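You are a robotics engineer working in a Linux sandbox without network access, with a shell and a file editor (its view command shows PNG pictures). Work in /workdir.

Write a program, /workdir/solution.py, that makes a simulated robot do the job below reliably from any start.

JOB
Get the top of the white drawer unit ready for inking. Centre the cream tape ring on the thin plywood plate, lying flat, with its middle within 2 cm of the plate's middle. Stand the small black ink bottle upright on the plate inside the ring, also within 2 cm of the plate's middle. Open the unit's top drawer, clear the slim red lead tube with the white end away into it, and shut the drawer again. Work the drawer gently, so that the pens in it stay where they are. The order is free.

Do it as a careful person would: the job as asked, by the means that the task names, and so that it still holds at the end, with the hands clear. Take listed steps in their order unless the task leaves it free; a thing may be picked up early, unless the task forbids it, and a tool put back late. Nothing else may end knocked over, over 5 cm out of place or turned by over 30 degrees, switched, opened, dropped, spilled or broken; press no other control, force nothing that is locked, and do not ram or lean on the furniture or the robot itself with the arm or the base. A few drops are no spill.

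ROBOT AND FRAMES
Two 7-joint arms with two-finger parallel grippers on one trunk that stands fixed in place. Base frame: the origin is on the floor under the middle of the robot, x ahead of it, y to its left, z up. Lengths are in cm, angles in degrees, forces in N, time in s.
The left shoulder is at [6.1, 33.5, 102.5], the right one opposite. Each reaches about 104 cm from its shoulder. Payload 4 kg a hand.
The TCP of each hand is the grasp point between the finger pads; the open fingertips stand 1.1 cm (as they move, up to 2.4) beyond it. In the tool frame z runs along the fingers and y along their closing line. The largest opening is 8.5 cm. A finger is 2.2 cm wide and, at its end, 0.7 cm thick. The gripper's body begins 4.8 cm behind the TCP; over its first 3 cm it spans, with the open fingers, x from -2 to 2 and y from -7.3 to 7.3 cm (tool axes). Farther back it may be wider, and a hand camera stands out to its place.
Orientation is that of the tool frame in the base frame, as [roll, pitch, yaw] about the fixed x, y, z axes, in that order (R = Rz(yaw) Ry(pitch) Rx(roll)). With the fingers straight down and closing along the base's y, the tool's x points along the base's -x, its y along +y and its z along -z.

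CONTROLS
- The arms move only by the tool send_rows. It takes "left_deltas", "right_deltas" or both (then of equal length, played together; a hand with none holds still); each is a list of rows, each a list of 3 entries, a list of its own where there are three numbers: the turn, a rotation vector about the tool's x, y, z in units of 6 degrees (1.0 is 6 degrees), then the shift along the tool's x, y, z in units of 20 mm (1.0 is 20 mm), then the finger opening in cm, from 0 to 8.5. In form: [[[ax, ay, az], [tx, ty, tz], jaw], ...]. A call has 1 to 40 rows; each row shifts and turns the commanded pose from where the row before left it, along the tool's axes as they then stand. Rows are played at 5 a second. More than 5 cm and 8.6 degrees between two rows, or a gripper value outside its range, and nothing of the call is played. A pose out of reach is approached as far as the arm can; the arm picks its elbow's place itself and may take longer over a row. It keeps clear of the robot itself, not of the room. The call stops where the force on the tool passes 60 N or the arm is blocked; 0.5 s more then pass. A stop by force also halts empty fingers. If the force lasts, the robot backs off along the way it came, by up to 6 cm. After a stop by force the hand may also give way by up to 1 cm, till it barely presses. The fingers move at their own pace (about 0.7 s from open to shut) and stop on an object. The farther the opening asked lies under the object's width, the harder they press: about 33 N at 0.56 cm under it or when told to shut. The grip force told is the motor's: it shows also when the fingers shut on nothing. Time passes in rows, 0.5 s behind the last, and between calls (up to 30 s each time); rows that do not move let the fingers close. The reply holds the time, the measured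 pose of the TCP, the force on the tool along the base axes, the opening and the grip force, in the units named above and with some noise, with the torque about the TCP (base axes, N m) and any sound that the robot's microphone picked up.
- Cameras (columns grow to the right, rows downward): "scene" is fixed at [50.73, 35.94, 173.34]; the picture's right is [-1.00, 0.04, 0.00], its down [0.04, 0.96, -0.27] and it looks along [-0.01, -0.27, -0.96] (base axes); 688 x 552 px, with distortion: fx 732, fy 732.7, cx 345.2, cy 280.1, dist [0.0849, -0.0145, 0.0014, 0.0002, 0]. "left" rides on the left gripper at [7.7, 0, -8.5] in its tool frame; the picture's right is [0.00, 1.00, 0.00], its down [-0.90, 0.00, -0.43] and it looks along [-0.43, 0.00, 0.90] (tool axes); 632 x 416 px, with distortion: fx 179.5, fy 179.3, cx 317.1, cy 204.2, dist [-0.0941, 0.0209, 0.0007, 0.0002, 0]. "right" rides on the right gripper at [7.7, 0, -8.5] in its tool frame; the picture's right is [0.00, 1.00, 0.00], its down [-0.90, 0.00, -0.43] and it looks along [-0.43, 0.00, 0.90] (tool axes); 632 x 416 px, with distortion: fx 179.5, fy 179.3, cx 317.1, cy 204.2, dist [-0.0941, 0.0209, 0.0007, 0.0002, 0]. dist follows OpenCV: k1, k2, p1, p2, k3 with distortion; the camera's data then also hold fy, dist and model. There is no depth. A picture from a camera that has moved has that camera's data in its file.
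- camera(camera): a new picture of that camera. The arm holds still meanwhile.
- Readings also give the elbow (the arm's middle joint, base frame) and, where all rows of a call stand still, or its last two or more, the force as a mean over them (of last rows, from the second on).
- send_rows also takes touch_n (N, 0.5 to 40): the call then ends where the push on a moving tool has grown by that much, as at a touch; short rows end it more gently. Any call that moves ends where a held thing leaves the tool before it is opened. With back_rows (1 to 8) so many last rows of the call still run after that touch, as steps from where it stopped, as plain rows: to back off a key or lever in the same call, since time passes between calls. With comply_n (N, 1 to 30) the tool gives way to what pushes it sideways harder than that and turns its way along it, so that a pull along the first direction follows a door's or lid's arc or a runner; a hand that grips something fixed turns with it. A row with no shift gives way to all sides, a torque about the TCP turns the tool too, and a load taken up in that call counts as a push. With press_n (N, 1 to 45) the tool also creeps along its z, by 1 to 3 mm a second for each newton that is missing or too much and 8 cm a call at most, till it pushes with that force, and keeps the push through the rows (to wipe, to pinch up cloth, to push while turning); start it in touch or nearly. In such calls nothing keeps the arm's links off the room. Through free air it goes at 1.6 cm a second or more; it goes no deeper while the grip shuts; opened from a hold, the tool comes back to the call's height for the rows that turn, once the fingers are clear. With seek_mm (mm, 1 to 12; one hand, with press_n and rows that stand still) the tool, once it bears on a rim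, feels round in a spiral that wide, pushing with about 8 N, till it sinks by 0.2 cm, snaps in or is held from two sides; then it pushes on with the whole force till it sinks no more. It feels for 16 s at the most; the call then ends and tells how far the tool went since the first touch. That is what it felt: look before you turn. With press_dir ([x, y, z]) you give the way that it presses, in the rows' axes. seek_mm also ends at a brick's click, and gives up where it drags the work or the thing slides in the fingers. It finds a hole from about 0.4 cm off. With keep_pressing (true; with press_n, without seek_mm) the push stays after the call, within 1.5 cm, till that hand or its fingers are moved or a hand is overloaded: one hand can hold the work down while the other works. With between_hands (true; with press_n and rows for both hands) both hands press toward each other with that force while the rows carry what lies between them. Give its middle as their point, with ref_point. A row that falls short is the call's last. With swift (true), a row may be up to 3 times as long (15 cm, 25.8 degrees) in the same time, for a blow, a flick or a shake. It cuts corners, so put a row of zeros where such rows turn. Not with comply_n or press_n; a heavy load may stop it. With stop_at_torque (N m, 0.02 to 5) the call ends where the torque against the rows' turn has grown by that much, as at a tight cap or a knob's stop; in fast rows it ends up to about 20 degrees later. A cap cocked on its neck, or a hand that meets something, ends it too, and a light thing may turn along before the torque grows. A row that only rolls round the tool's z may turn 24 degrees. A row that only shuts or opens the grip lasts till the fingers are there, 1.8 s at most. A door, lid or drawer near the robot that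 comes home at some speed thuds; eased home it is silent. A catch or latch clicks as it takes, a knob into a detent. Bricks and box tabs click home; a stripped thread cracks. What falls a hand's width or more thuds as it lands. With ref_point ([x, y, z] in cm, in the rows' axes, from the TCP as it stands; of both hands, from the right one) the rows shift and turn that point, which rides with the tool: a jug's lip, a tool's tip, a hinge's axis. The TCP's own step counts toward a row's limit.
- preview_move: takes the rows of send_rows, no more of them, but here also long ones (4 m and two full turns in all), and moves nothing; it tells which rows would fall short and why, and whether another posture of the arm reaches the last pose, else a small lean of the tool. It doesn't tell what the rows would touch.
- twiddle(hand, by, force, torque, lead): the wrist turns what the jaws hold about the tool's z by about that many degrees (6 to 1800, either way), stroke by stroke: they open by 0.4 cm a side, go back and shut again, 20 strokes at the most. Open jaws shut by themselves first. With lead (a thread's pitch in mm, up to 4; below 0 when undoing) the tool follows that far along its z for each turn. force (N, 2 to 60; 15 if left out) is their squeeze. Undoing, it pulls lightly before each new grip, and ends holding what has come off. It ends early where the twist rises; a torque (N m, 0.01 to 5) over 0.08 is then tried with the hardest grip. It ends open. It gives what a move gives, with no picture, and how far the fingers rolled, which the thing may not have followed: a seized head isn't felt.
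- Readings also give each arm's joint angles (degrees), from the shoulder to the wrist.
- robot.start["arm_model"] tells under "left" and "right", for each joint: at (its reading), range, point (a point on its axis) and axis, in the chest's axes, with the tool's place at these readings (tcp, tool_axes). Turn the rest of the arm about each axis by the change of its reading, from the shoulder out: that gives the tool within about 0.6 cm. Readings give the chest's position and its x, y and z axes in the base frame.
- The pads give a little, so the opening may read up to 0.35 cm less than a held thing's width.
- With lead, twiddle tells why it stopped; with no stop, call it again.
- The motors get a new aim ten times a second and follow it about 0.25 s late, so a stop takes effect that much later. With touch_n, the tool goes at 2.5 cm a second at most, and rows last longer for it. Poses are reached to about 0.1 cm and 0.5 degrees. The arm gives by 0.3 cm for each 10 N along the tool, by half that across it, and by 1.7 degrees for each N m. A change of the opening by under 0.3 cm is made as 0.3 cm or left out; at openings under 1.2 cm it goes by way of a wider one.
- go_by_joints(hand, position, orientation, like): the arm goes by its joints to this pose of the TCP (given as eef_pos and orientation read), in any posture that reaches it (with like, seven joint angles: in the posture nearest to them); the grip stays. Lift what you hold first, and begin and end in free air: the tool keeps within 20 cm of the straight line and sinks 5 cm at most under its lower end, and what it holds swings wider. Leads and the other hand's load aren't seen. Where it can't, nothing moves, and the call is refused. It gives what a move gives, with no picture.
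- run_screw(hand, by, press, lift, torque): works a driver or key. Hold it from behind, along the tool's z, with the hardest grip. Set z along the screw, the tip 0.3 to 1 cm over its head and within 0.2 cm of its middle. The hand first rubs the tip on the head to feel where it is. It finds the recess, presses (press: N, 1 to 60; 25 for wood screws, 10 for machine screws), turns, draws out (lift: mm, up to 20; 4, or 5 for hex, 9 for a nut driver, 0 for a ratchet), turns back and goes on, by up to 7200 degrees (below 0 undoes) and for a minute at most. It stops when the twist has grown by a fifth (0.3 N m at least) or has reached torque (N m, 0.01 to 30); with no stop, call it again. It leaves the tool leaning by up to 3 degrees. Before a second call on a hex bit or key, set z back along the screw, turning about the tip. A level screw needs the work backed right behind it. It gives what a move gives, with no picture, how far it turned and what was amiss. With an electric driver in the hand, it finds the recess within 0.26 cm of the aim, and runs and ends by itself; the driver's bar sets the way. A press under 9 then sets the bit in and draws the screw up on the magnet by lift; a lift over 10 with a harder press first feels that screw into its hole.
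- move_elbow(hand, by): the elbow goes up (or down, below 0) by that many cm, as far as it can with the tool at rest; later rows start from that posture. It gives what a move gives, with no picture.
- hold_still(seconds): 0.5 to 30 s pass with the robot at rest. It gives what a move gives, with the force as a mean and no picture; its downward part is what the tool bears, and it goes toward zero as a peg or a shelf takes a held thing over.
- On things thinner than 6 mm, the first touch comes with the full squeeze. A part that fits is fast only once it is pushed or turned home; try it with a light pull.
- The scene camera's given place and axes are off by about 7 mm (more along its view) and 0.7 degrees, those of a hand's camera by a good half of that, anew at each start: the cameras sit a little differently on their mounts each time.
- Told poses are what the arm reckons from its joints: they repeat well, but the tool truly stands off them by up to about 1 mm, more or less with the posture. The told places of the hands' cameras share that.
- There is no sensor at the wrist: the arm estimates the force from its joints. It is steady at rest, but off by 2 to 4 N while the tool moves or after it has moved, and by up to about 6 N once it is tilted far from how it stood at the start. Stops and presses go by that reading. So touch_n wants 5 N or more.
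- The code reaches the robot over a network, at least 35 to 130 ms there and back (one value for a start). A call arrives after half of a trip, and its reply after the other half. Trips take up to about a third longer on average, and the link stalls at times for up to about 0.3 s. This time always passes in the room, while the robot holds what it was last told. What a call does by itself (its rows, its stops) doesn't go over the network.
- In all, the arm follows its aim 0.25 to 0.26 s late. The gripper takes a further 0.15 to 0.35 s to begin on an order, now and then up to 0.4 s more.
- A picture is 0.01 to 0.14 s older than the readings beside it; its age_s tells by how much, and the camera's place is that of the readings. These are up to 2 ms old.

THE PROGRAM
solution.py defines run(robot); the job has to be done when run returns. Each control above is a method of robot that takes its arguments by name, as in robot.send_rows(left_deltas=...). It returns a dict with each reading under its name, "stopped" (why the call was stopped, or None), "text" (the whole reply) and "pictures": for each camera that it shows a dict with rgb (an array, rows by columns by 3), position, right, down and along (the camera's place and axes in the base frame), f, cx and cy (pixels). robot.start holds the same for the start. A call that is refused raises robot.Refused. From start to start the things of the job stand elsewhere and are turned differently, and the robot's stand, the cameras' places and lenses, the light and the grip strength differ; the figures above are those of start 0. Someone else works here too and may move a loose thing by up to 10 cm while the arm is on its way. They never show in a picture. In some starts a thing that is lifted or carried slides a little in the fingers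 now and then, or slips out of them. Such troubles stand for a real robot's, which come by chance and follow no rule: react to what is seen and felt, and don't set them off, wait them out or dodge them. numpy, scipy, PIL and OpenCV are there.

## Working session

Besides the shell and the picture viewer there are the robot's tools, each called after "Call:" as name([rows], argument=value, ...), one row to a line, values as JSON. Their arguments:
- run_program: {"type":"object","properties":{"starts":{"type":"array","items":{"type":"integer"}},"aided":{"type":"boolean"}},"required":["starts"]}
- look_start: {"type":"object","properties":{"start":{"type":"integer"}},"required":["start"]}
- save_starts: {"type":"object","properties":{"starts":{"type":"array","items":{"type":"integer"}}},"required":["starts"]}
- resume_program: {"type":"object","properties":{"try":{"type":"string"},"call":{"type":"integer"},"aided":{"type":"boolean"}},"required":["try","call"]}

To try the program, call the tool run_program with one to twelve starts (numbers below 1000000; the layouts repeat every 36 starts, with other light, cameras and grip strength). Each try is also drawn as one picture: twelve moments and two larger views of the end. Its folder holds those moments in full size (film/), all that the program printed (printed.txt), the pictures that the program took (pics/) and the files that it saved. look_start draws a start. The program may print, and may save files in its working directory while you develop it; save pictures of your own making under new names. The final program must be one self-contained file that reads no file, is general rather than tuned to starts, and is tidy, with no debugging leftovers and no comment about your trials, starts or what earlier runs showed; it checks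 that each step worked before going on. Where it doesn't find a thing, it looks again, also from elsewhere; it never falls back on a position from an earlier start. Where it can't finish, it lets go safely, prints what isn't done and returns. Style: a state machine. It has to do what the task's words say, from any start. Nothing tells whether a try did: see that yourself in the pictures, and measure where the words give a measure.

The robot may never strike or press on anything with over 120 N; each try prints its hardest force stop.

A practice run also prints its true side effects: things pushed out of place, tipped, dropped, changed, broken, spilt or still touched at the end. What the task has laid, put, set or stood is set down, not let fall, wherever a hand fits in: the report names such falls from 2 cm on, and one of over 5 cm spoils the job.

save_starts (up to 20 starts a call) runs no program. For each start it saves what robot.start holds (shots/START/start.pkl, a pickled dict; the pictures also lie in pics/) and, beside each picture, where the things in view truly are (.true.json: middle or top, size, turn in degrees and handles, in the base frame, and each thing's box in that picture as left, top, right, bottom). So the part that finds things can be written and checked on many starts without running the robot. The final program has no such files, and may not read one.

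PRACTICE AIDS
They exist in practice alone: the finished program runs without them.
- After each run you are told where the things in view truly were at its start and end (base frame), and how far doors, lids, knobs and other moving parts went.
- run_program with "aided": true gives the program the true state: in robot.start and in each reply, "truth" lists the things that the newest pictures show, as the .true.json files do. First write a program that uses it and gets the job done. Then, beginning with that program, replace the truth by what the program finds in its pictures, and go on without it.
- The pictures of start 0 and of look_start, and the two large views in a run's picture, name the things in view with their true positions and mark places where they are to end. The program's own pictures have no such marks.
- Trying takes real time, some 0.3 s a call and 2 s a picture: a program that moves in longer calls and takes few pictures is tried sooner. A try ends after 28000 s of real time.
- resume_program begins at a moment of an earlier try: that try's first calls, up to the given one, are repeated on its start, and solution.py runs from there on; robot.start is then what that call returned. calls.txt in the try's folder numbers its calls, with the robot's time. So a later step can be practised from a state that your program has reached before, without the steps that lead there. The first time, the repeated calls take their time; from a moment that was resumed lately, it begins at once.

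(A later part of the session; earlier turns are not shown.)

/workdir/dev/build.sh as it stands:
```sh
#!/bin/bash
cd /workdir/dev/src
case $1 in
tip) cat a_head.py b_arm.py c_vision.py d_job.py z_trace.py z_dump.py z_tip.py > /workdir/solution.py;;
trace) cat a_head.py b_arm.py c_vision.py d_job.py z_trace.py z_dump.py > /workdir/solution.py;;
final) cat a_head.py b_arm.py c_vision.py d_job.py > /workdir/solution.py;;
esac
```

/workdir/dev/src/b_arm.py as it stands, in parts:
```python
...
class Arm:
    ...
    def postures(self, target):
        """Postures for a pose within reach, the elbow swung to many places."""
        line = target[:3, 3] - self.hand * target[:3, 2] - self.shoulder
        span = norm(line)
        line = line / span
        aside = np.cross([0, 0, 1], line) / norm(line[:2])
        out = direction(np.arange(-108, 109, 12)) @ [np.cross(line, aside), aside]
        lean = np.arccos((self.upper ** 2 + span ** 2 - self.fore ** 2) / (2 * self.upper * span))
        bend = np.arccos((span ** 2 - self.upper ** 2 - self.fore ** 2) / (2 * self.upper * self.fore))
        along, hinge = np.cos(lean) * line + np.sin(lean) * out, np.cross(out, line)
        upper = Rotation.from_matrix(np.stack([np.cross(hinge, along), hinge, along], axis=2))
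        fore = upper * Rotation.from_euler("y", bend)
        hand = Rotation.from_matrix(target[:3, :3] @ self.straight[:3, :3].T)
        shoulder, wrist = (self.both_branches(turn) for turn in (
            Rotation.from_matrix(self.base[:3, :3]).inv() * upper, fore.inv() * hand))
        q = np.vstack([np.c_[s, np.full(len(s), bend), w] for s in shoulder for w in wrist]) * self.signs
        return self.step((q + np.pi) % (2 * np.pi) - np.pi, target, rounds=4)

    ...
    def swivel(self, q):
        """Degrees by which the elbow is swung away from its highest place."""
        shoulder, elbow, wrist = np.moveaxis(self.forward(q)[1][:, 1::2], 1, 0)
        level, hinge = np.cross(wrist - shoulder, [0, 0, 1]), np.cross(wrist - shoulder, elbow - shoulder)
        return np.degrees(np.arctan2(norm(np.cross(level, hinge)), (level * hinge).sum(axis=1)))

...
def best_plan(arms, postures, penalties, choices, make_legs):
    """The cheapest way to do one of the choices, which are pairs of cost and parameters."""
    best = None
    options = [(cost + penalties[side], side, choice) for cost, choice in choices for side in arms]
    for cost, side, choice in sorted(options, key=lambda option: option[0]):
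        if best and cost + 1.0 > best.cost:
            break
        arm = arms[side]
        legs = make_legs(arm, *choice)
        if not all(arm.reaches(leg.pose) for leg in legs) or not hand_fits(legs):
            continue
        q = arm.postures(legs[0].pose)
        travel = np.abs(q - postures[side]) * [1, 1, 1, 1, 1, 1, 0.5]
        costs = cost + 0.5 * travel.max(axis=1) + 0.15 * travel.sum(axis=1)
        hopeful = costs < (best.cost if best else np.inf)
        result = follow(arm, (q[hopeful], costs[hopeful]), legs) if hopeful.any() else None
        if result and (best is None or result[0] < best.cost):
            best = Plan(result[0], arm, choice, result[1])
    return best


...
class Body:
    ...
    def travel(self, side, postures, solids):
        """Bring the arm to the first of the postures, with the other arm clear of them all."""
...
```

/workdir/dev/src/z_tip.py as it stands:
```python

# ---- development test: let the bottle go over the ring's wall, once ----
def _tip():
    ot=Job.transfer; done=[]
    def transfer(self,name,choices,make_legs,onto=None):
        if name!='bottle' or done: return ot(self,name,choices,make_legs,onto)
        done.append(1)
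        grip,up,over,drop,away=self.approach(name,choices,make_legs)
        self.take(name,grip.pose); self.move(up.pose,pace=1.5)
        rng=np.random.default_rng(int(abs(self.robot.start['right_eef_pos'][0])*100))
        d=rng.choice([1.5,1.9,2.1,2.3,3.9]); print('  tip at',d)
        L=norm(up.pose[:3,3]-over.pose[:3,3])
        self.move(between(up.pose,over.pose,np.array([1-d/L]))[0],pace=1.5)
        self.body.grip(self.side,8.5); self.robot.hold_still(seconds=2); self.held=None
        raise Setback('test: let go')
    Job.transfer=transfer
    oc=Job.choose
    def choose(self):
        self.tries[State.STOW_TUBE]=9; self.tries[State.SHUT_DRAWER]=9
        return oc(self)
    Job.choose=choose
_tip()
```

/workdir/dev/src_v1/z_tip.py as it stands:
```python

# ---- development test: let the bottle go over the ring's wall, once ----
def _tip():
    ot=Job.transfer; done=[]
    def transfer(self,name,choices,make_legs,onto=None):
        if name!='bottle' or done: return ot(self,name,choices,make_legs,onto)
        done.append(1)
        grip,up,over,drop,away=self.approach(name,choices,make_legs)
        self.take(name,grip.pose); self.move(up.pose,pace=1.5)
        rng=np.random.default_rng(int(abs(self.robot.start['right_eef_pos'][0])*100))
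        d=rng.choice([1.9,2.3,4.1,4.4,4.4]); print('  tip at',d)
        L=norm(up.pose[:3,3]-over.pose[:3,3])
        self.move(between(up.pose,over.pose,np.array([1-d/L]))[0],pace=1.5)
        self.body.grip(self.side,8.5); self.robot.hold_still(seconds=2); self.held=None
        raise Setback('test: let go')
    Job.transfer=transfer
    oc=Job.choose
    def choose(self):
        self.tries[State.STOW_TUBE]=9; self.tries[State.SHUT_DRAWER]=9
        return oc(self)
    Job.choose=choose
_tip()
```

```bash
cd /workdir/dev; python3 - <<'E'
p='src/b_arm.py'; s=open(p).read()
s=s.replace('''        costs = cost + 0.5 * travel.max(axis=1) + 0.15 * travel.sum(axis=1)
''','''        costs = cost + 0.5 * travel.max(axis=1) + 0.15 * travel.sum(axis=1) + np.maximum(arm.swivel(q) - 65, 0) / 25
''')
s=s.replace("np.arange(-108, 109, 12)","np.arange(-96, 97, 12)")
open(p,'w').write(s)
E
time python3 sw.py | tail -36 | cut -c1-100 | paste - - ; for k in 0 1 2; do python3 mock.py $k | grep -v "^[0-9]* t[0-9]* cpu[0-9] hops[0-9]* \(<moved[^>]*> \)\?[^<]*<The job is done.>$" | cut -c1-420; echo; done
```

```text
0 30 [59, 59, 71] j2 [0, 1]	1 19 [] j2 [0]
2 30 [61, 59, 58, 71] j2 [0]	3 22 [60, 59, 58, 59] j2 [0]
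4 22 [59, 59, 59, 59, 59] j2 [0]	5 26 [] j2 [0]
6 19 [58] j2 [0]	7 20 [] j2 [-1]
8 24 [59, 58, 58, 59] j2 [0]	9 23 [61, 55, 60, 56, 56, 56, 62, 52, 55, 55, 50, 61, 59, 60] j2 []
10 28 [61, 50] j2 [0]	11 35 [52, 60, 60, 51, 60, 61, 62, 66, 69, 57, 55, 59] j2 [0]
12 28 [60, 59, 58, 70, 71] j2 [0]	13 22 [60, 50, 59, 59, 60] j2 [2, 0]
14 17 [59, 59, 59, 59] j2 [0]	15 28 [57, 61, 60, 60, 62, 60, 56, 56, 61] j2 []
16 21 [59, 59, 59, 59] j2 [0]	17 24 [54, 61, 51, 60, 61, 58, 58, 53, 54, 61] j2 []
18 25 [59, 59, 59, 59] j2 [0]	19 18 [60, 58, 56, 55, 61] j2 []
20 31 [] j2 []	21 31 [57, 61, 60, 59, 58, 59] j2 [0]
22 22 [82, 72, 59, 59, 60, 59] j2 [0, 3, -5]	23 31 [57, 61, 60, 60, 69, 66, 58, 61] j2 []
24 27 [57] j2 []	25 33 [] j2 []
26 27 [60, 56, 55, 51, 61] j2 []	27 22 [59, 59, 59, 59] j2 [4, 0]
28 20 [60] j2 []	29 24 [59, 50, 59, 59, 59] j2 [0]
30 28 [60, 60] j2 [0]	31 21 [59, 58, 59] j2 [0]
32 23 [59, 58, 59] j2 [0]	33 23 [61, 58, 71] j2 [0]
34 25 [60, 60, 52, 52, 62, 59, 55, 53, 52, 50, 61] j2 []	35 20 [] j2 []
22 t193 cpu10 hops24 r[0,55] l[-90,5] OPEN:l[54,-90,15] STOW:l[15,33] STOW:l[180,0,0,0,[-11.7,-6.5],0,F] SHUT:l[36,90,-15] CENT:l[15,12,F] STAN:l[0,12,F] l[15,55] l[-90,5] <The job is done.>

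22 t194 cpu11 hops24 <moved drafting tape [36.5  4.2 71.3] -45> r[0,55] l[-90,5] OPEN:l[54,-90,15] STOW:l[15,33] STOW:l[180,0,0,0,[-11.7,-6.5],0,F] SHUT:l[36,90,-15] CENT:l[30,24,F] STAN:l[0,12,F] l[15,55] l[-90,5] <The job is done.>

22 t195 cpu13 hops24 <moved ink bottle [  8.1 -15.9  73.3] -45> r[0,55] l[-90,5] OPEN:l[54,-90,15] STOW:l[15,33] STOW:l[180,0,0,0,[-11.7,-6.5],0,F] SHUT:l[36,90,-15] CENT:l[15,12,F] STAN:l[0,12,F] l[15,55] l[-90,5] <The job is done.>

real	1m12.791s
user	2m13.172s
sys	0m2.125s
```

```bash
cd /workdir/dev; ./build.sh trace; python3 -c "import ast;ast.parse(open('/workdir/solution.py').read())"
```

```text
(no output)
```

Call:
run_program(starts=[80,87,90,93,95,97,98,100,104,105,106,107])

```text
start 80: the program ran to its end; ended at 218 s after 96 calls; force stops 0; side effects: none; picture: runs/016_start80/film.png
truly, at the start (base frame, cm): drafting tape middle [76.2, 32.7, 71.3], turned -45.0 degrees; plywood blank middle [74.2, 34.6, 70.2], turned 45.0 degrees; ink bottle middle [75.7, 12.0, 73.3], turned -45.0 degrees; white unit top drawer middle [73.1, 26.4, 61.0], slid to 0.6 (shut 0.0, open 38.0); lead tube middle [66.4, 20.6, 70.4], turned 115.0 degrees; ink bottle cap middle [75.7, 12.0, 76.2], turned -45.0 degrees; folded drafting arm protractor head middle [86.0, -10.8, 76.6], turned to -0.0 degrees (shut -45.0, open 45.0)
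truly, at the end (base frame, cm): drafting tape middle [74.3, 34.7, 71.3], turned -43.0 degrees; plywood blank middle [74.3, 34.7, 70.2], turned 45.0 degrees; ink bottle middle [74.3, 34.7, 73.7], turned -27.0 degrees; white unit top drawer middle [73.5, 26.8, 61.0], slid to -0.0 (shut 0.0, open 38.0); ink bottle cap middle [74.3, 34.7, 76.6], turned -27.0 degrees; brochure middle [46.9, 61.6, 71.2], turned -45.0 degrees; white unit second drawer middle [71.5, 24.8, 49.9], slid to 3.0 (shut 0.0, open 38.0); folded drafting arm middle [99.6, 3.5, 75.3], turned -58.0 degrees; drawing stencil middle [70.7, 30.7, 47.3], turned -45.0 degrees
truly, parts that move: white unit top drawer slides from 0 (shut) to 380 (open) mm: 6 at the start, -0 to 220.6 on the way, -0 at the end; folded drafting arm protractor head turns from -45 (shut) to 45 (open) degrees: -0 at the start, -0 to -0 on the way, -0 at the end; white unit second drawer slides from 0 (shut) to 380 (open) mm: 30 at the start, 30 to 30 on the way, 30 at the end; spring clip jaw turns from 0 (shut) to 24 (open) degrees: -0 at the start, -0 to -0 on the way, -0 at the end; spring clip jaw turns from 0 (shut) to 24 (open) degrees: -0 at the start, -0 to -0 on the way, -0 at the end; spring clip jaw turns from 0 (shut) to 24 (open) degrees: -0 at the start, -0 to -0 on the way, -0 at the end; white unit third drawer slides from 0 (shut) to 380 (open) mm: 0 at the start, 0 to 0 on the way, 0 at the end; spring clip jaw turns from 0 (shut) to 24 (open) degrees: -0 at the start, -0 to -0 on the way, -0 at the end
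The job is done.

start 87: the program ran to its end; ended at 202 s after 95 calls; force stops 0; side effects: none; picture: runs/016_start87/film.png
truly, at the start (base frame, cm): drafting tape middle [72.7, 29.2, 71.3], turned -45.0 degrees; plywood blank middle [70.7, 31.1, 70.2], turned 45.0 degrees; ink bottle middle [72.1, 8.5, 73.3], turned -45.0 degrees; white unit top drawer middle [69.5, 22.9, 61.0], slid to 0.6 (shut 0.0, open 38.0); lead tube middle [58.1, 15.0, 70.4], turned -148.0 degrees; ink bottle cap middle [72.1, 8.5, 76.2], turned -45.0 degrees; folded drafting arm protractor head middle [82.5, -14.3, 76.6], turned to -0.0 degrees (shut -45.0, open 45.0)
truly, at the end (base frame, cm): drafting tape middle [70.8, 31.2, 71.3], turned -44.0 degrees; plywood blank middle [70.7, 31.2, 70.2], turned 45.0 degrees; ink bottle middle [70.7, 31.3, 73.7], turned -32.0 degrees; white unit top drawer middle [69.9, 23.3, 61.0], slid to 0.0 (shut 0.0, open 38.0); lead tube middle [67.6, 11.7, 59.2], turned -135.0 degrees; ink bottle cap middle [70.7, 31.3, 76.6], turned -32.0 degrees; folded drafting arm middle [96.1, 0.0, 75.3], turned -58.0 degrees; folded drafting arm protractor head middle [82.5, -14.3, 76.6], turned to -0.0 degrees (shut -45.0, open 45.0); spring clip jaw middle [60.1, 6.8, 48.4], turned to -0.0 degrees (shut 0.0, open 24.0); white unit second drawer middle [67.9, 21.3, 49.9], slid to 3.0 (shut 0.0, open 38.0); spring clip jaw middle [55.0, 12.1, 48.4], turned to -0.0 degrees (shut 0.0, open 24.0); spring clip jaw middle [49.2, 17.7, 48.4], turned to -0.0 degrees (shut 0.0, open 24.0)
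truly, parts that move: white unit top drawer slides from 0 (shut) to 380 (open) mm: 6 at the start, 0 to 219.7 on the way, 0 at the end; folded drafting arm protractor head turns from -45 (shut) to 45 (open) degrees: -0 at the start, -0 to -0 on the way, -0 at the end; spring clip jaw turns from 0 (shut) to 24 (open) degrees: -0 at the start, -0 to -0 on the way, -0 at the end; spring clip jaw turns from 0 (shut) to 24 (open) degrees: -0 at the start, -0 to -0 on the way, -0 at the end; spring clip jaw turns from 0 (shut) to 24 (open) degrees: -0 at the start, -0 to -0 on the way, -0 at the end; white unit second drawer slides from 0 (shut) to 380 (open) mm: 30 at the start, 30 to 30 on the way, 30 at the end; white unit third drawer slides from 0 (shut) to 380 (open) mm: 0 at the start, 0 to 0 on the way, 0 at the end; spring clip jaw turns from 0 (shut) to 24 (open) degrees: -0 at the start, -0 to -0 on the way, -0 at the end
The job is done.

start 90: the program ran to its end; ended at 200 s after 98 calls; force stops 0; side effects: none; picture: runs/016_start90/film.png
truly, at the start (base frame, cm): drafting tape middle [72.7, 29.2, 71.3], turned -45.0 degrees; plywood blank middle [70.7, 31.1, 70.2], turned 45.0 degrees; ink bottle middle [72.1, 8.5, 73.3], turned -45.0 degrees; white unit top drawer middle [69.5, 22.9, 61.0], slid to 0.6 (shut 0.0, open 38.0); lead tube middle [64.4, 14.9, 70.4], turned -121.0 degrees; ink bottle cap middle [72.1, 8.5, 76.2], turned -45.0 degrees; folded drafting arm protractor head middle [82.5, -14.3, 76.6], turned to -0.0 degrees (shut -45.0, open 45.0); brochure middle [43.4, 58.1, 71.2], turned -45.0 degrees
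truly, at the end (base frame, cm): drafting tape middle [70.7, 31.2, 71.3], turned -43.0 degrees; plywood blank middle [70.7, 31.2, 70.2], turned 45.0 degrees; ink bottle middle [70.9, 31.1, 73.7], turned -32.0 degrees; white unit top drawer middle [69.9, 23.3, 61.0], slid to 0.0 (shut 0.0, open 38.0); lead tube middle [67.6, 11.6, 59.2], turned -135.0 degrees; ink bottle cap middle [70.9, 31.1, 76.6], turned -32.0 degrees; folded drafting arm middle [96.1, 0.0, 75.3], turned -58.0 degrees; folded drafting arm protractor head middle [82.5, -14.3, 76.6], turned to -0.0 degrees (shut -45.0, open 45.0); spring clip jaw middle [60.1, 6.8, 48.4], turned to -0.0 degrees (shut 0.0, open 24.0); white unit second drawer middle [67.9, 21.3, 49.9], slid to 3.0 (shut 0.0, open 38.0); spring clip jaw middle [55.0, 12.1, 48.4], turned to -0.0 degrees (shut 0.0, open 24.0); brochure middle [43.4, 58.1, 71.2], turned -45.0 degrees; spring clip jaw middle [49.2, 17.7, 48.4], turned to -0.0 degrees (shut 0.0, open 24.0)
truly, parts that move: white unit top drawer slides from 0 (shut) to 380 (open) mm: 6 at the start, -0 to 219.6 on the way, 0 at the end; folded drafting arm protractor head turns from -45 (shut) to 45 (open) degrees: -0 at the start, -0 to -0 on the way, -0 at the end; spring clip jaw turns from 0 (shut) to 24 (open) degrees: -0 at the start, -0 to -0 on the way, -0 at the end; spring clip jaw turns from 0 (shut) to 24 (open) degrees: -0 at the start, -0 to -0 on the way, -0 at the end; spring clip jaw turns from 0 (shut) to 24 (open) degrees: -0 at the start, -0 to -0 on the way, -0 at the end; white unit second drawer slides from 0 (shut) to 380 (open) mm: 30 at the start, 30 to 30 on the way, 30 at the end; white unit third drawer slides from 0 (shut) to 380 (open) mm: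 0 at the start, 0 to 0 on the way, 0 at the end; spring clip jaw turns from 0 (shut) to 24 (open) degrees: -0 at the start, -0 to -0 on the way, -0 at the end
The job is done.

start 93: the program ran to its end; ended at 215 s after 100 calls; force stops 0; side effects: none; picture: runs/016_start93/film.png
truly, at the start (base frame, cm): drafting tape middle [72.7, 29.2, 71.3], turned -45.0 degrees; plywood blank middle [70.7, 31.1, 70.2], turned 45.0 degrees; ink bottle middle [72.1, 8.5, 73.3], turned -45.0 degrees; white unit top drawer middle [69.5, 22.9, 61.0], slid to 0.6 (shut 0.0, open 38.0); lead tube middle [62.4, 18.5, 70.4], turned 117.0 degrees; ink bottle cap middle [72.1, 8.5, 76.2], turned -45.0 degrees; folded drafting arm protractor head middle [82.5, -14.3, 76.6], turned to -0.0 degrees (shut -45.0, open 45.0)
truly, at the end (base frame, cm): drafting tape middle [70.7, 31.2, 71.3], turned -43.0 degrees; plywood blank middle [70.7, 31.1, 70.2], turned 45.0 degrees; ink bottle middle [70.8, 31.2, 73.7], turned -26.0 degrees; white unit top drawer middle [69.9, 23.3, 61.0], slid to 0.0 (shut 0.0, open 38.0); ink bottle cap middle [70.8, 31.2, 76.6], turned -26.0 degrees; brochure middle [43.4, 58.1, 71.2], turned -45.0 degrees; white unit second drawer middle [67.9, 21.3, 49.9], slid to 3.0 (shut 0.0, open 38.0); folded drafting arm middle [96.1, 0.0, 75.3], turned -58.0 degrees; drawing stencil middle [67.1, 27.2, 47.3], turned -45.0 degrees
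truly, parts that move: white unit top drawer slides from 0 (shut) to 380 (open) mm: 6 at the start, -0 to 220.4 on the way, 0 at the end; folded drafting arm protractor head turns from -45 (shut) to 45 (open) degrees: -0 at the start, -0 to -0 on the way, -0 at the end; spring clip jaw turns from 0 (shut) to 24 (open) degrees: -0 at the start, -0 to -0 on the way, -0 at the end; spring clip jaw turns from 0 (shut) to 24 (open) degrees: -0 at the start, -0 to -0 on the way, -0 at the end; spring clip jaw turns from 0 (shut) to 24 (open) degrees: -0 at the start, -0 to -0 on the way, -0 at the end; white unit second drawer slides from 0 (shut) to 380 (open) mm: 30 at the start, 30 to 30 on the way, 30 at the end; white unit third drawer slides from 0 (shut) to 380 (open) mm: 0 at the start, 0 to 0 on the way, 0 at the end; spring clip jaw turns from 0 (shut) to 24 (open) degrees: -0 at the start, -0 to -0 on the way, -0 at the end
The job is done.

start 95: the program ran to its end; ended at 252 s after 110 calls; force stops 0; side effects: none; picture: runs/016_start95/film.png
truly, at the start (base frame, cm): drafting tape middle [72.7, 29.2, 71.3], turned -45.0 degrees; plywood blank middle [70.7, 31.1, 70.2], turned 45.0 degrees; ink bottle middle [72.1, 8.5, 73.3], turned -45.0 degrees; white unit top drawer middle [69.5, 22.8, 61.0], slid to 0.6 (shut 0.0, open 38.0); lead tube middle [64.7, 9.1, 70.4], turned 58.0 degrees; ink bottle cap middle [72.1, 8.5, 76.2], turned -45.0 degrees; brochure middle [43.4, 58.1, 71.2], turned -45.0 degrees; folded drafting arm protractor head middle [82.5, -14.3, 76.6], turned to -0.0 degrees (shut -45.0, open 45.0); brochure middle [59.7, 74.8, 71.2], turned -47.0 degrees; white unit second drawer middle [67.9, 21.3,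 49.9], slid to 3.0 (shut 0.0, open 38.0)
truly, at the end (base frame, cm): drafting tape middle [70.8, 31.1, 71.3], turned -43.0 degrees; plywood blank middle [70.7, 31.1, 70.2], turned 45.0 degrees; ink bottle middle [70.9, 31.0, 73.7], turned -29.0 degrees; white unit top drawer middle [69.9, 23.3, 61.0], slid to -0.0 (shut 0.0, open 38.0); ink bottle cap middle [70.9, 31.0, 76.6], turned -29.0 degrees; brochure middle [43.4, 58.1, 71.2], turned -45.0 degrees; white unit second drawer middle [67.9, 21.3, 49.9], slid to 3.0 (shut 0.0, open 38.0); folded drafting arm middle [96.1, 0.0, 75.3], turned -58.0 degrees
truly, parts that move: white unit top drawer slides from 0 (shut) to 380 (open) mm: 6 at the start, -0 to 219.3 on the way, -0 at the end; folded drafting arm protractor head turns from -45 (shut) to 45 (open) degrees: -0 at the start, -0 to -0 on the way, -0 at the end; white unit second drawer slides from 0 (shut) to 380 (open) mm: 30 at the start, 30 to 30 on the way, 30 at the end; spring clip jaw turns from 0 (shut) to 24 (open) degrees: -0 at the start, -0 to -0 on the way, -0 at the end; spring clip jaw turns from 0 (shut) to 24 (open) degrees: -0 at the start, -0 to -0 on the way, -0 at the end; spring clip jaw turns from 0 (shut) to 24 (open) degrees: -0 at the start, -0 to -0 on the way, -0 at the end; white unit third drawer slides from 0 (shut) to 380 (open) mm: 0 at the start, 0 to 0 on the way, 0 at the end
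STAND_BOTTLE: the left hand was stopped: stopped in row 9 (left hand): the held thing left the tool; the commanded pose is now the measured one
The job is done.

start 97: the program ran to its end; ended at 202 s after 102 calls; force stops 0; side effects: none; picture: runs/016_start97/film.png
truly, at the start (base frame, cm): drafting tape middle [69.1, 25.6, 71.3], turned -45.0 degrees; plywood blank middle [67.2, 27.6, 70.2], turned 45.0 degrees; ink bottle middle [68.6, 5.0, 73.3], turned -45.0 degrees; white unit top drawer middle [66.0, 19.3, 61.0], slid to 0.6 (shut 0.0, open 38.0); lead tube middle [56.1, 12.1, 70.4], turned -152.0 degrees; ink bottle cap middle [68.6, 5.0, 76.2], turned -45.0 degrees; folded drafting arm protractor head middle [79.0, -17.8, 76.6], turned to -0.0 degrees (shut -45.0, open 45.0); brochure middle [39.8, 54.6, 71.2], turned -45.0 degrees; folded drafting arm middle [92.6, -3.5, 75.3], turned -58.0 degrees
truly, at the end (base frame, cm): drafting tape middle [67.4, 27.7, 71.3], turned -43.0 degrees; plywood blank middle [67.2, 27.6, 70.2], turned 45.0 degrees; ink bottle middle [67.5, 27.7, 73.7], turned -32.0 degrees; white unit top drawer middle [66.4, 19.8, 61.0], slid to 0.0 (shut 0.0, open 38.0); lead tube middle [63.9, 8.0, 59.2], turned -135.0 degrees; folded drafting arm middle [92.6, -3.5, 75.3], turned -58.0 degrees; ink bottle cap middle [67.5, 27.7, 76.6], turned -32.0 degrees; folded drafting arm protractor head middle [79.0, -17.8, 76.6], turned to -0.0 degrees (shut -45.0, open 45.0); white unit second drawer middle [64.4, 17.8, 49.9], slid to 3.0 (shut 0.0, open 38.0); brochure middle [39.8, 54.6, 71.2], turned -45.0 degrees; spring clip jaw middle [56.6, 3.2, 48.4], turned to -0.0 degrees (shut 0.0, open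 24.0); spring clip jaw middle [51.5, 8.6, 48.4], turned to -0.0 degrees (shut 0.0, open 24.0)
truly, parts that move: white unit top drawer slides from 0 (shut) to 380 (open) mm: 6 at the start, 0 to 213.3 on the way, 0 at the end; folded drafting arm protractor head turns from -45 (shut) to 45 (open) degrees: -0 at the start, -0 to -0 on the way, -0 at the end; spring clip jaw turns from 0 (shut) to 24 (open) degrees: -0 at the start, -0 to -0 on the way, -0 at the end; spring clip jaw turns from 0 (shut) to 24 (open) degrees: -0 at the start, -0 to -0 on the way, -0 at the end; spring clip jaw turns from 0 (shut) to 24 (open) degrees: -0 at the start, -0 to -0 on the way, -0 at the end; white unit second drawer slides from 0 (shut) to 380 (open) mm: 30 at the start, 30 to 30 on the way, 30 at the end; white unit third drawer slides from 0 (shut) to 380 (open) mm: 0 at the start, 0 to 0 on the way, 0 at the end; spring clip jaw turns from 0 (shut) to 24 (open) degrees: -0 at the start, -0 to -0 on the way, -0 at the end
The job is done.

start 98: the program ran to its end; ended at 192 s after 97 calls; force stops 0; side effects: none; picture: runs/016_start98/film.png
truly, at the start (base frame, cm): drafting tape middle [76.2, 25.7, 71.3], turned -45.0 degrees; plywood blank middle [74.2, 27.6, 70.2], turned 45.0 degrees; ink bottle middle [75.7, 5.0, 73.3], turned -45.0 degrees; white unit top drawer middle [73.0, 19.3, 61.0], slid to 0.6 (shut 0.0, open 38.0); lead tube middle [60.2, 13.1, 70.4], turned -139.0 degrees; ink bottle cap middle [75.7, 5.0, 76.2], turned -45.0 degrees; folded drafting arm protractor head middle [86.1, -17.8, 76.6], turned to -0.0 degrees (shut -45.0, open 45.0); brochure middle [46.9, 54.6, 71.2], turned -45.0 degrees; spring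 clip jaw middle [52.8, 14.1, 48.4], turned to -0.0 degrees (shut 0.0, open 24.0)
truly, at the end (base frame, cm): drafting tape middle [74.4, 27.6, 71.3], turned -43.0 degrees; plywood blank middle [74.2, 27.6, 70.2], turned 45.0 degrees; ink bottle middle [74.3, 27.6, 73.7], turned -32.0 degrees; white unit top drawer middle [73.5, 19.8, 61.0], slid to 0.0 (shut 0.0, open 38.0); lead tube middle [71.1, 8.1, 59.2], turned -135.0 degrees; ink bottle cap middle [74.3, 27.6, 76.6], turned -32.0 degrees; folded drafting arm middle [99.6, -3.5, 75.3], turned -58.0 degrees; folded drafting arm protractor head middle [86.1, -17.8, 76.6], turned to -0.0 degrees (shut -45.0, open 45.0); spring clip jaw middle [63.7, 3.2, 48.4], turned to -0.0 degrees (shut 0.0, open 24.0); brochure middle [46.9, 54.6, 71.2], turned -45.0 degrees; white unit second drawer middle [71.5, 17.8, 49.9], slid to 3.0 (shut 0.0, open 38.0); spring clip jaw middle [52.8, 14.1, 48.4], turned to -0.0 degrees (shut 0.0, open 24.0)
truly, parts that move: white unit top drawer slides from 0 (shut) to 380 (open) mm: 6 at the start, 0 to 219.5 on the way, 0 at the end; folded drafting arm protractor head turns from -45 (shut) to 45 (open) degrees: -0 at the start, -0 to -0 on the way, -0 at the end; spring clip jaw turns from 0 (shut) to 24 (open) degrees: -0 at the start, -0 to -0 on the way, -0 at the end; spring clip jaw turns from 0 (shut) to 24 (open) degrees: -0 at the start, -0 to -0 on the way, -0 at the end; spring clip jaw turns from 0 (shut) to 24 (open) degrees: -0 at the start, -0 to -0 on the way, -0 at the end; white unit second drawer slides from 0 (shut) to 380 (open) mm: 30 at the start, 30 to 30 on the way, 30 at the end; spring clip jaw turns from 0 (shut) to 24 (open) degrees: -0 at the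 start, -0 to -0 on the way, -0 at the end; white unit third drawer slides from 0 (shut) to 380 (open) mm: 0 at the start, 0 to 0 on the way, 0 at the end
The job is done.

start 100: the program ran to its end; ended at 195 s after 96 calls; force stops 0; side effects: none; picture: runs/016_start100/film.png
truly, at the start (base frame, cm): drafting tape middle [72.7, 22.1, 71.3], turned -45.0 degrees; plywood blank middle [70.7, 24.0, 70.2], turned 45.0 degrees; ink bottle middle [72.1, 1.4, 73.3], turned -45.0 degrees; white unit top drawer middle [69.5, 15.8, 61.0], slid to 0.6 (shut 0.0, open 38.0); lead tube middle [53.4, 14.4, 70.4], turned -34.0 degrees; folded drafting arm protractor head middle [82.5, -21.4, 76.6], turned to -0.0 degrees (shut -45.0, open 45.0); ink bottle cap middle [72.1, 1.4, 76.2], turned -45.0 degrees; brochure middle [43.4, 51.0, 71.2], turned -45.0 degrees
truly, at the end (base frame, cm): drafting tape middle [70.7, 24.0, 71.3], turned -43.0 degrees; plywood blank middle [70.7, 24.0, 70.2], turned 45.0 degrees; ink bottle middle [70.8, 24.0, 73.7], turned -31.0 degrees; white unit top drawer middle [69.9, 16.2, 61.0], slid to 0.0 (shut 0.0, open 38.0); lead tube middle [66.3, 3.4, 59.2], turned -135.0 degrees; ink bottle cap middle [70.8, 24.0, 76.6], turned -31.0 degrees; folded drafting arm middle [96.1, -7.1, 75.3], turned -58.0 degrees; folded drafting arm protractor head middle [82.5, -21.4, 76.6], turned to -0.0 degrees (shut -45.0, open 45.0); spring clip jaw middle [60.1, -0.3, 48.4], turned to -0.0 degrees (shut 0.0, open 24.0); white unit second drawer middle [67.9, 14.2, 49.9], slid to 3.0 (shut 0.0, open 38.0); spring clip jaw middle [55.0, 5.0, 48.4], turned to -0.0 degrees (shut 0.0, open 24.0); spring clip jaw middle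 [49.3, 10.6, 48.4], turned to -0.0 degrees (shut 0.0, open 24.0)
truly, parts that move: white unit top drawer slides from 0 (shut) to 380 (open) mm: 6 at the start, 0 to 219.2 on the way, 0 at the end; folded drafting arm protractor head turns from -45 (shut) to 45 (open) degrees: -0 at the start, -0 to -0 on the way, -0 at the end; spring clip jaw turns from 0 (shut) to 24 (open) degrees: -0 at the start, -0 to -0 on the way, -0 at the end; spring clip jaw turns from 0 (shut) to 24 (open) degrees: -0 at the start, -0 to -0 on the way, -0 at the end; spring clip jaw turns from 0 (shut) to 24 (open) degrees: -0 at the start, -0 to -0 on the way, -0 at the end; white unit second drawer slides from 0 (shut) to 380 (open) mm: 30 at the start, 30 to 30 on the way, 30 at the end; white unit third drawer slides from 0 (shut) to 380 (open) mm: 0 at the start, 0 to 0 on the way, 0 at the end; spring clip jaw turns from 0 (shut) to 24 (open) degrees: -0 at the start, -0 to -0 on the way, -0 at the end
The job is done.

start 104: the program ran to its end; ended at 220 s after 92 calls; force stops 0; side effects: none; picture: runs/016_start104/film.png
truly, at the start (base frame, cm): drafting tape middle [72.7, 29.2, 71.3], turned -45.0 degrees; plywood blank middle [70.7, 31.1, 70.2], turned 45.0 degrees; ink bottle middle [72.1, 8.5, 73.3], turned -45.0 degrees; white unit top drawer middle [69.5, 22.9, 61.0], slid to 0.6 (shut 0.0, open 38.0); lead tube middle [53.4, 26.3, 70.4], turned 27.0 degrees; brochure middle [43.4, 58.1, 71.2], turned -45.0 degrees; ink bottle cap middle [72.1, 8.5, 76.2], turned -45.0 degrees; folded drafting arm protractor head middle [82.5, -14.3, 76.6], turned to -0.0 degrees (shut -45.0, open 45.0); brochure middle [59.7, 74.8, 71.2],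 turned -47.0 degrees; white unit second drawer middle [67.9, 21.3, 49.9], slid to 3.0 (shut 0.0, open 38.0)
truly, at the end (base frame, cm): drafting tape middle [70.7, 31.2, 71.3], turned -43.0 degrees; plywood blank middle [70.7, 31.1, 70.2], turned 45.0 degrees; ink bottle middle [70.9, 31.3, 73.7], turned -26.0 degrees; white unit top drawer middle [69.9, 23.3, 61.0], slid to -0.0 (shut 0.0, open 38.0); ink bottle cap middle [70.9, 31.3, 76.6], turned -26.0 degrees; brochure middle [43.4, 58.1, 71.2], turned -45.0 degrees; white unit second drawer middle [67.9, 21.3, 49.9], slid to 3.0 (shut 0.0, open 38.0); folded drafting arm middle [96.1, 0.0, 75.3], turned -58.0 degrees
truly, parts that move: white unit top drawer slides from 0 (shut) to 380 (open) mm: 6 at the start, -0 to 219.3 on the way, -0 at the end; folded drafting arm protractor head turns from -45 (shut) to 45 (open) degrees: -0 at the start, -0 to -0 on the way, -0 at the end; white unit second drawer slides from 0 (shut) to 380 (open) mm: 30 at the start, 30 to 30 on the way, 30 at the end; spring clip jaw turns from 0 (shut) to 24 (open) degrees: -0 at the start, -0 to -0 on the way, -0 at the end; spring clip jaw turns from 0 (shut) to 24 (open) degrees: -0 at the start, -0 to -0 on the way, -0 at the end; spring clip jaw turns from 0 (shut) to 24 (open) degrees: -0 at the start, -0 to -0 on the way, -0 at the end; white unit third drawer slides from 0 (shut) to 380 (open) mm: 0 at the start, 0 to 0 on the way, 0 at the end; spring clip jaw turns from 0 (shut) to 24 (open) degrees: -0 at the start, -0 to -0 on the way, -0 at the end
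The job is done.

start 105: the program ran to its end; ended at 338 s after 139 calls; force stops 0; side effects: none; picture: runs/016_start105/film.png
truly, at the start (base frame, cm): drafting tape middle [79.7, 29.2, 71.3], turned -45.0 degrees; plywood blank middle [77.8, 31.1, 70.2], turned 45.0 degrees; ink bottle middle [79.2, 8.5, 73.3], turned -45.0 degrees; white unit top drawer middle [76.6, 22.8, 61.0], slid to 0.6 (shut 0.0, open 38.0); lead tube middle [68.0, 19.9, 70.4], turned 120.0 degrees; lettering machine p key middle [14.9, 86.2, 81.2], slid to -0.0 (shut 0.0, open 0.3); lettering machine clear key middle [10.4, 82.8, 81.2], slid to -0.0 (shut 0.0, open 0.3); lettering machine l key middle [11.6, 85.6, 81.2], slid to -0.0 (shut 0.0, open 0.3); lettering machine write button middle [17.0, 89.4, 81.2], slid to -0.0 (shut 0.0, open 0.3); lettering machine o key middle [12.9, 88.2, 81.2], slid to -0.0 (shut 0.0, open 0.3); lettering machine k key middle [9.6, 87.5, 81.2], slid to -0.0 (shut 0.0, open 0.3); lettering machine i key middle [11.0, 90.2, 81.2], slid to -0.0 (shut 0.0, open 0.3); lettering machine m key middle [6.3, 86.9, 81.2], slid to -0.0 (shut 0.0, open 0.3); lettering machine j key middle [7.6, 89.5, 81.2], slid to -0.0 (shut 0.0, open 0.3); lettering machine u key middle [9.0, 92.1, 81.2], slid to -0.0 (shut 0.0, open 0.3); lettering machine n key middle [4.3, 88.9, 81.2], slid to -0.0 (shut 0.0, open 0.3)
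truly, at the end (base frame, cm): drafting tape middle [77.8, 31.2, 71.3], turned -44.0 degrees; plywood blank middle [77.8, 31.1, 70.2], turned 45.0 degrees; ink bottle middle [77.8, 31.2, 73.7], turned -28.0 degrees; white unit top drawer middle [77.0, 23.3, 61.0], slid to -0.0 (shut 0.0, open 38.0); ink bottle cap middle [77.8, 31.2, 76.6], turned -28.0 degrees; brochure middle [50.5, 58.1, 71.2], turned -45.0 degrees; white unit second drawer middle [75.0, 21.3, 49.9], slid to 3.0 (shut 0.0, open 38.0); folded drafting arm middle [103.2, 0.0, 75.3], turned -58.0 degrees; spring clip jaw middle [56.3, 17.6, 48.4], turned to -0.0 degrees (shut 0.0, open 24.0); spring clip jaw middle [62.1, 12.1, 48.4], turned to -0.0 degrees (shut 0.0, open 24.0)
truly, parts that move: white unit top drawer slides from 0 (shut) to 380 (open) mm: 6 at the start, -0 to 219.3 on the way, -0 at the end; lettering machine p key slides from 0 (shut) to 3 (open) mm: -0 at the start, -0 to -0 on the way, -0 at the end; lettering machine clear key slides from 0 (shut) to 3 (open) mm: -0 at the start, -0 to -0 on the way, -0 at the end; lettering machine l key slides from 0 (shut) to 3 (open) mm: -0 at the start, -0 to -0 on the way, -0 at the end; lettering machine write button slides from 0 (shut) to 3 (open) mm: -0 at the start, -0 to -0 on the way, -0 at the end; lettering machine o key slides from 0 (shut) to 3 (open) mm: -0 at the start, -0 to -0 on the way, -0 at the end; lettering machine k key slides from 0 (shut) to 3 (open) mm: -0 at the start, -0 to -0 on the way, -0 at the end; lettering machine i key slides from 0 (shut) to 3 (open) mm: -0 at the start, -0 to -0 on the way, -0 at the end
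STOW_TUBE: a move was refused: it found no way there; nothing moved
STOW_TUBE: the left arm did not arrive: None
The job is done.

start 106: the program ran to its end; ended at 209 s after 91 calls; force stops 0; side effects: none; picture: runs/016_start106/film.png
truly, at the start (base frame, cm): drafting tape middle [72.7, 29.2, 71.3], turned -45.0 degrees; plywood blank middle [70.7, 31.1, 70.2], turned 45.0 degrees; ink bottle middle [72.1, 8.5, 73.3], turned -45.0 degrees; white unit top drawer middle [69.5, 22.9, 61.0], slid to 0.6 (shut 0.0, open 38.0); lead tube middle [53.9, 19.6, 70.4], turned 76.0 degrees; brochure middle [43.4, 58.1, 71.2], turned -45.0 degrees; ink bottle cap middle [72.1, 8.5, 76.2], turned -45.0 degrees; folded drafting arm protractor head middle [82.5, -14.3, 76.6], turned to -0.0 degrees (shut -45.0, open 45.0); brochure middle [59.7, 74.8, 71.2], turned -47.0 degrees; white unit second drawer middle [67.9, 21.3, 49.9], slid to 3.0 (shut 0.0, open 38.0)
truly, at the end (base frame, cm): drafting tape middle [70.8, 31.2, 71.3], turned -43.0 degrees; plywood blank middle [70.7, 31.1, 70.2], turned 45.0 degrees; ink bottle middle [70.9, 31.2, 73.7], turned -26.0 degrees; white unit top drawer middle [69.9, 23.3, 61.0], slid to -0.0 (shut 0.0, open 38.0); ink bottle cap middle [70.9, 31.2, 76.6], turned -26.0 degrees; brochure middle [43.4, 58.1, 71.2], turned -45.0 degrees; white unit second drawer middle [67.9, 21.3, 49.9], slid to 3.0 (shut 0.0, open 38.0); folded drafting arm middle [96.1, 0.0, 75.3], turned -58.0 degrees
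truly, parts that move: white unit top drawer slides from 0 (shut) to 380 (open) mm: 6 at the start, -0 to 218.9 on the way, -0 at the end; folded drafting arm protractor head turns from -45 (shut) to 45 (open) degrees: -0 at the start, -0 to -0 on the way, -0 at the end; white unit second drawer slides from 0 (shut) to 380 (open) mm: 30 at the start, 30 to 30 on the way, 30 at the end; spring clip jaw turns from 0 (shut) to 24 (open) degrees: -0 at the start, -0 to -0 on the way, -0 at the end; spring clip jaw turns from 0 (shut) to 24 (open) degrees: -0 at the start, -0 to -0 on the way, -0 at the end; spring clip jaw turns from 0 (shut) to 24 (open) degrees: -0 at the start, -0 to -0 on the way, -0 at the end; white unit third drawer slides from 0 (shut) to 380 (open) mm: 0 at the start, 0 to 0 on the way, 0 at the end; spring clip jaw turns from 0 (shut) to 24 (open) degrees: -0 at the start, -0 to -0 on the way, -0 at the end
The job is done.

start 107: the program ran to its end; ended at 297 s after 130 calls; force stops 0; side effects: none; picture: runs/016_start107/film.png
truly, at the start (base frame, cm): drafting tape middle [72.7, 29.2, 71.3], turned -45.0 degrees; plywood blank middle [70.7, 31.1, 70.2], turned 45.0 degrees; ink bottle middle [72.1, 8.5, 73.3], turned -45.0 degrees; white unit top drawer middle [69.5, 22.8, 61.0], slid to 0.6 (shut 0.0, open 38.0); lead tube middle [62.6, 14.9, 70.4], turned -130.0 degrees; folded drafting arm protractor head middle [82.5, -14.3, 76.6], turned to -0.0 degrees (shut -45.0, open 45.0); ink bottle cap middle [72.1, 8.5, 76.2], turned -45.0 degrees
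truly, at the end (base frame, cm): drafting tape middle [70.7, 31.1, 71.3], turned -43.0 degrees; plywood blank middle [70.7, 31.1, 70.2], turned 45.0 degrees; ink bottle middle [70.8, 31.1, 73.7], turned -26.0 degrees; white unit top drawer middle [69.9, 23.3, 61.0], slid to 0.0 (shut 0.0, open 38.0); ink bottle cap middle [70.8, 31.1, 76.6], turned -26.0 degrees; brochure middle [43.4, 58.1, 71.2], turned -45.0 degrees; white unit second drawer middle [67.9, 21.3, 49.9], slid to 3.0 (shut 0.0, open 38.0); folded drafting arm middle [96.1, 0.0, 75.3], turned -58.0 degrees; drawing stencil middle [67.1, 27.2, 47.3], turned -45.0 degrees
truly, parts that move: white unit top drawer slides from 0 (shut) to 380 (open) mm: 6 at the start, -0 to 219.5 on the way, 0 at the end; folded drafting arm protractor head turns from -45 (shut) to 45 (open) degrees: -0 at the start, -0 to -0 on the way, -0 at the end; spring clip jaw turns from 0 (shut) to 24 (open) degrees: -0 at the start, -0 to -0 on the way, -0 at the end; spring clip jaw turns from 0 (shut) to 24 (open) degrees: -0 at the start, -0 to -0 on the way, -0 at the end; spring clip jaw turns from 0 (shut) to 24 (open) degrees: -0 at the start, -0 to -0 on the way, -0 at the end; white unit second drawer slides from 0 (shut) to 380 (open) mm: 30 at the start, 30 to 30 on the way, 30 at the end; white unit third drawer slides from 0 (shut) to 380 (open) mm: 0 at the start, 0 to 0 on the way, 0 at the end; spring clip jaw turns from 0 (shut) to 24 (open) degrees: -0 at the start, -0 to -0 on the way, -0 at the end
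STOW_TUBE: the tube is not in the fingers
The job is done.
```

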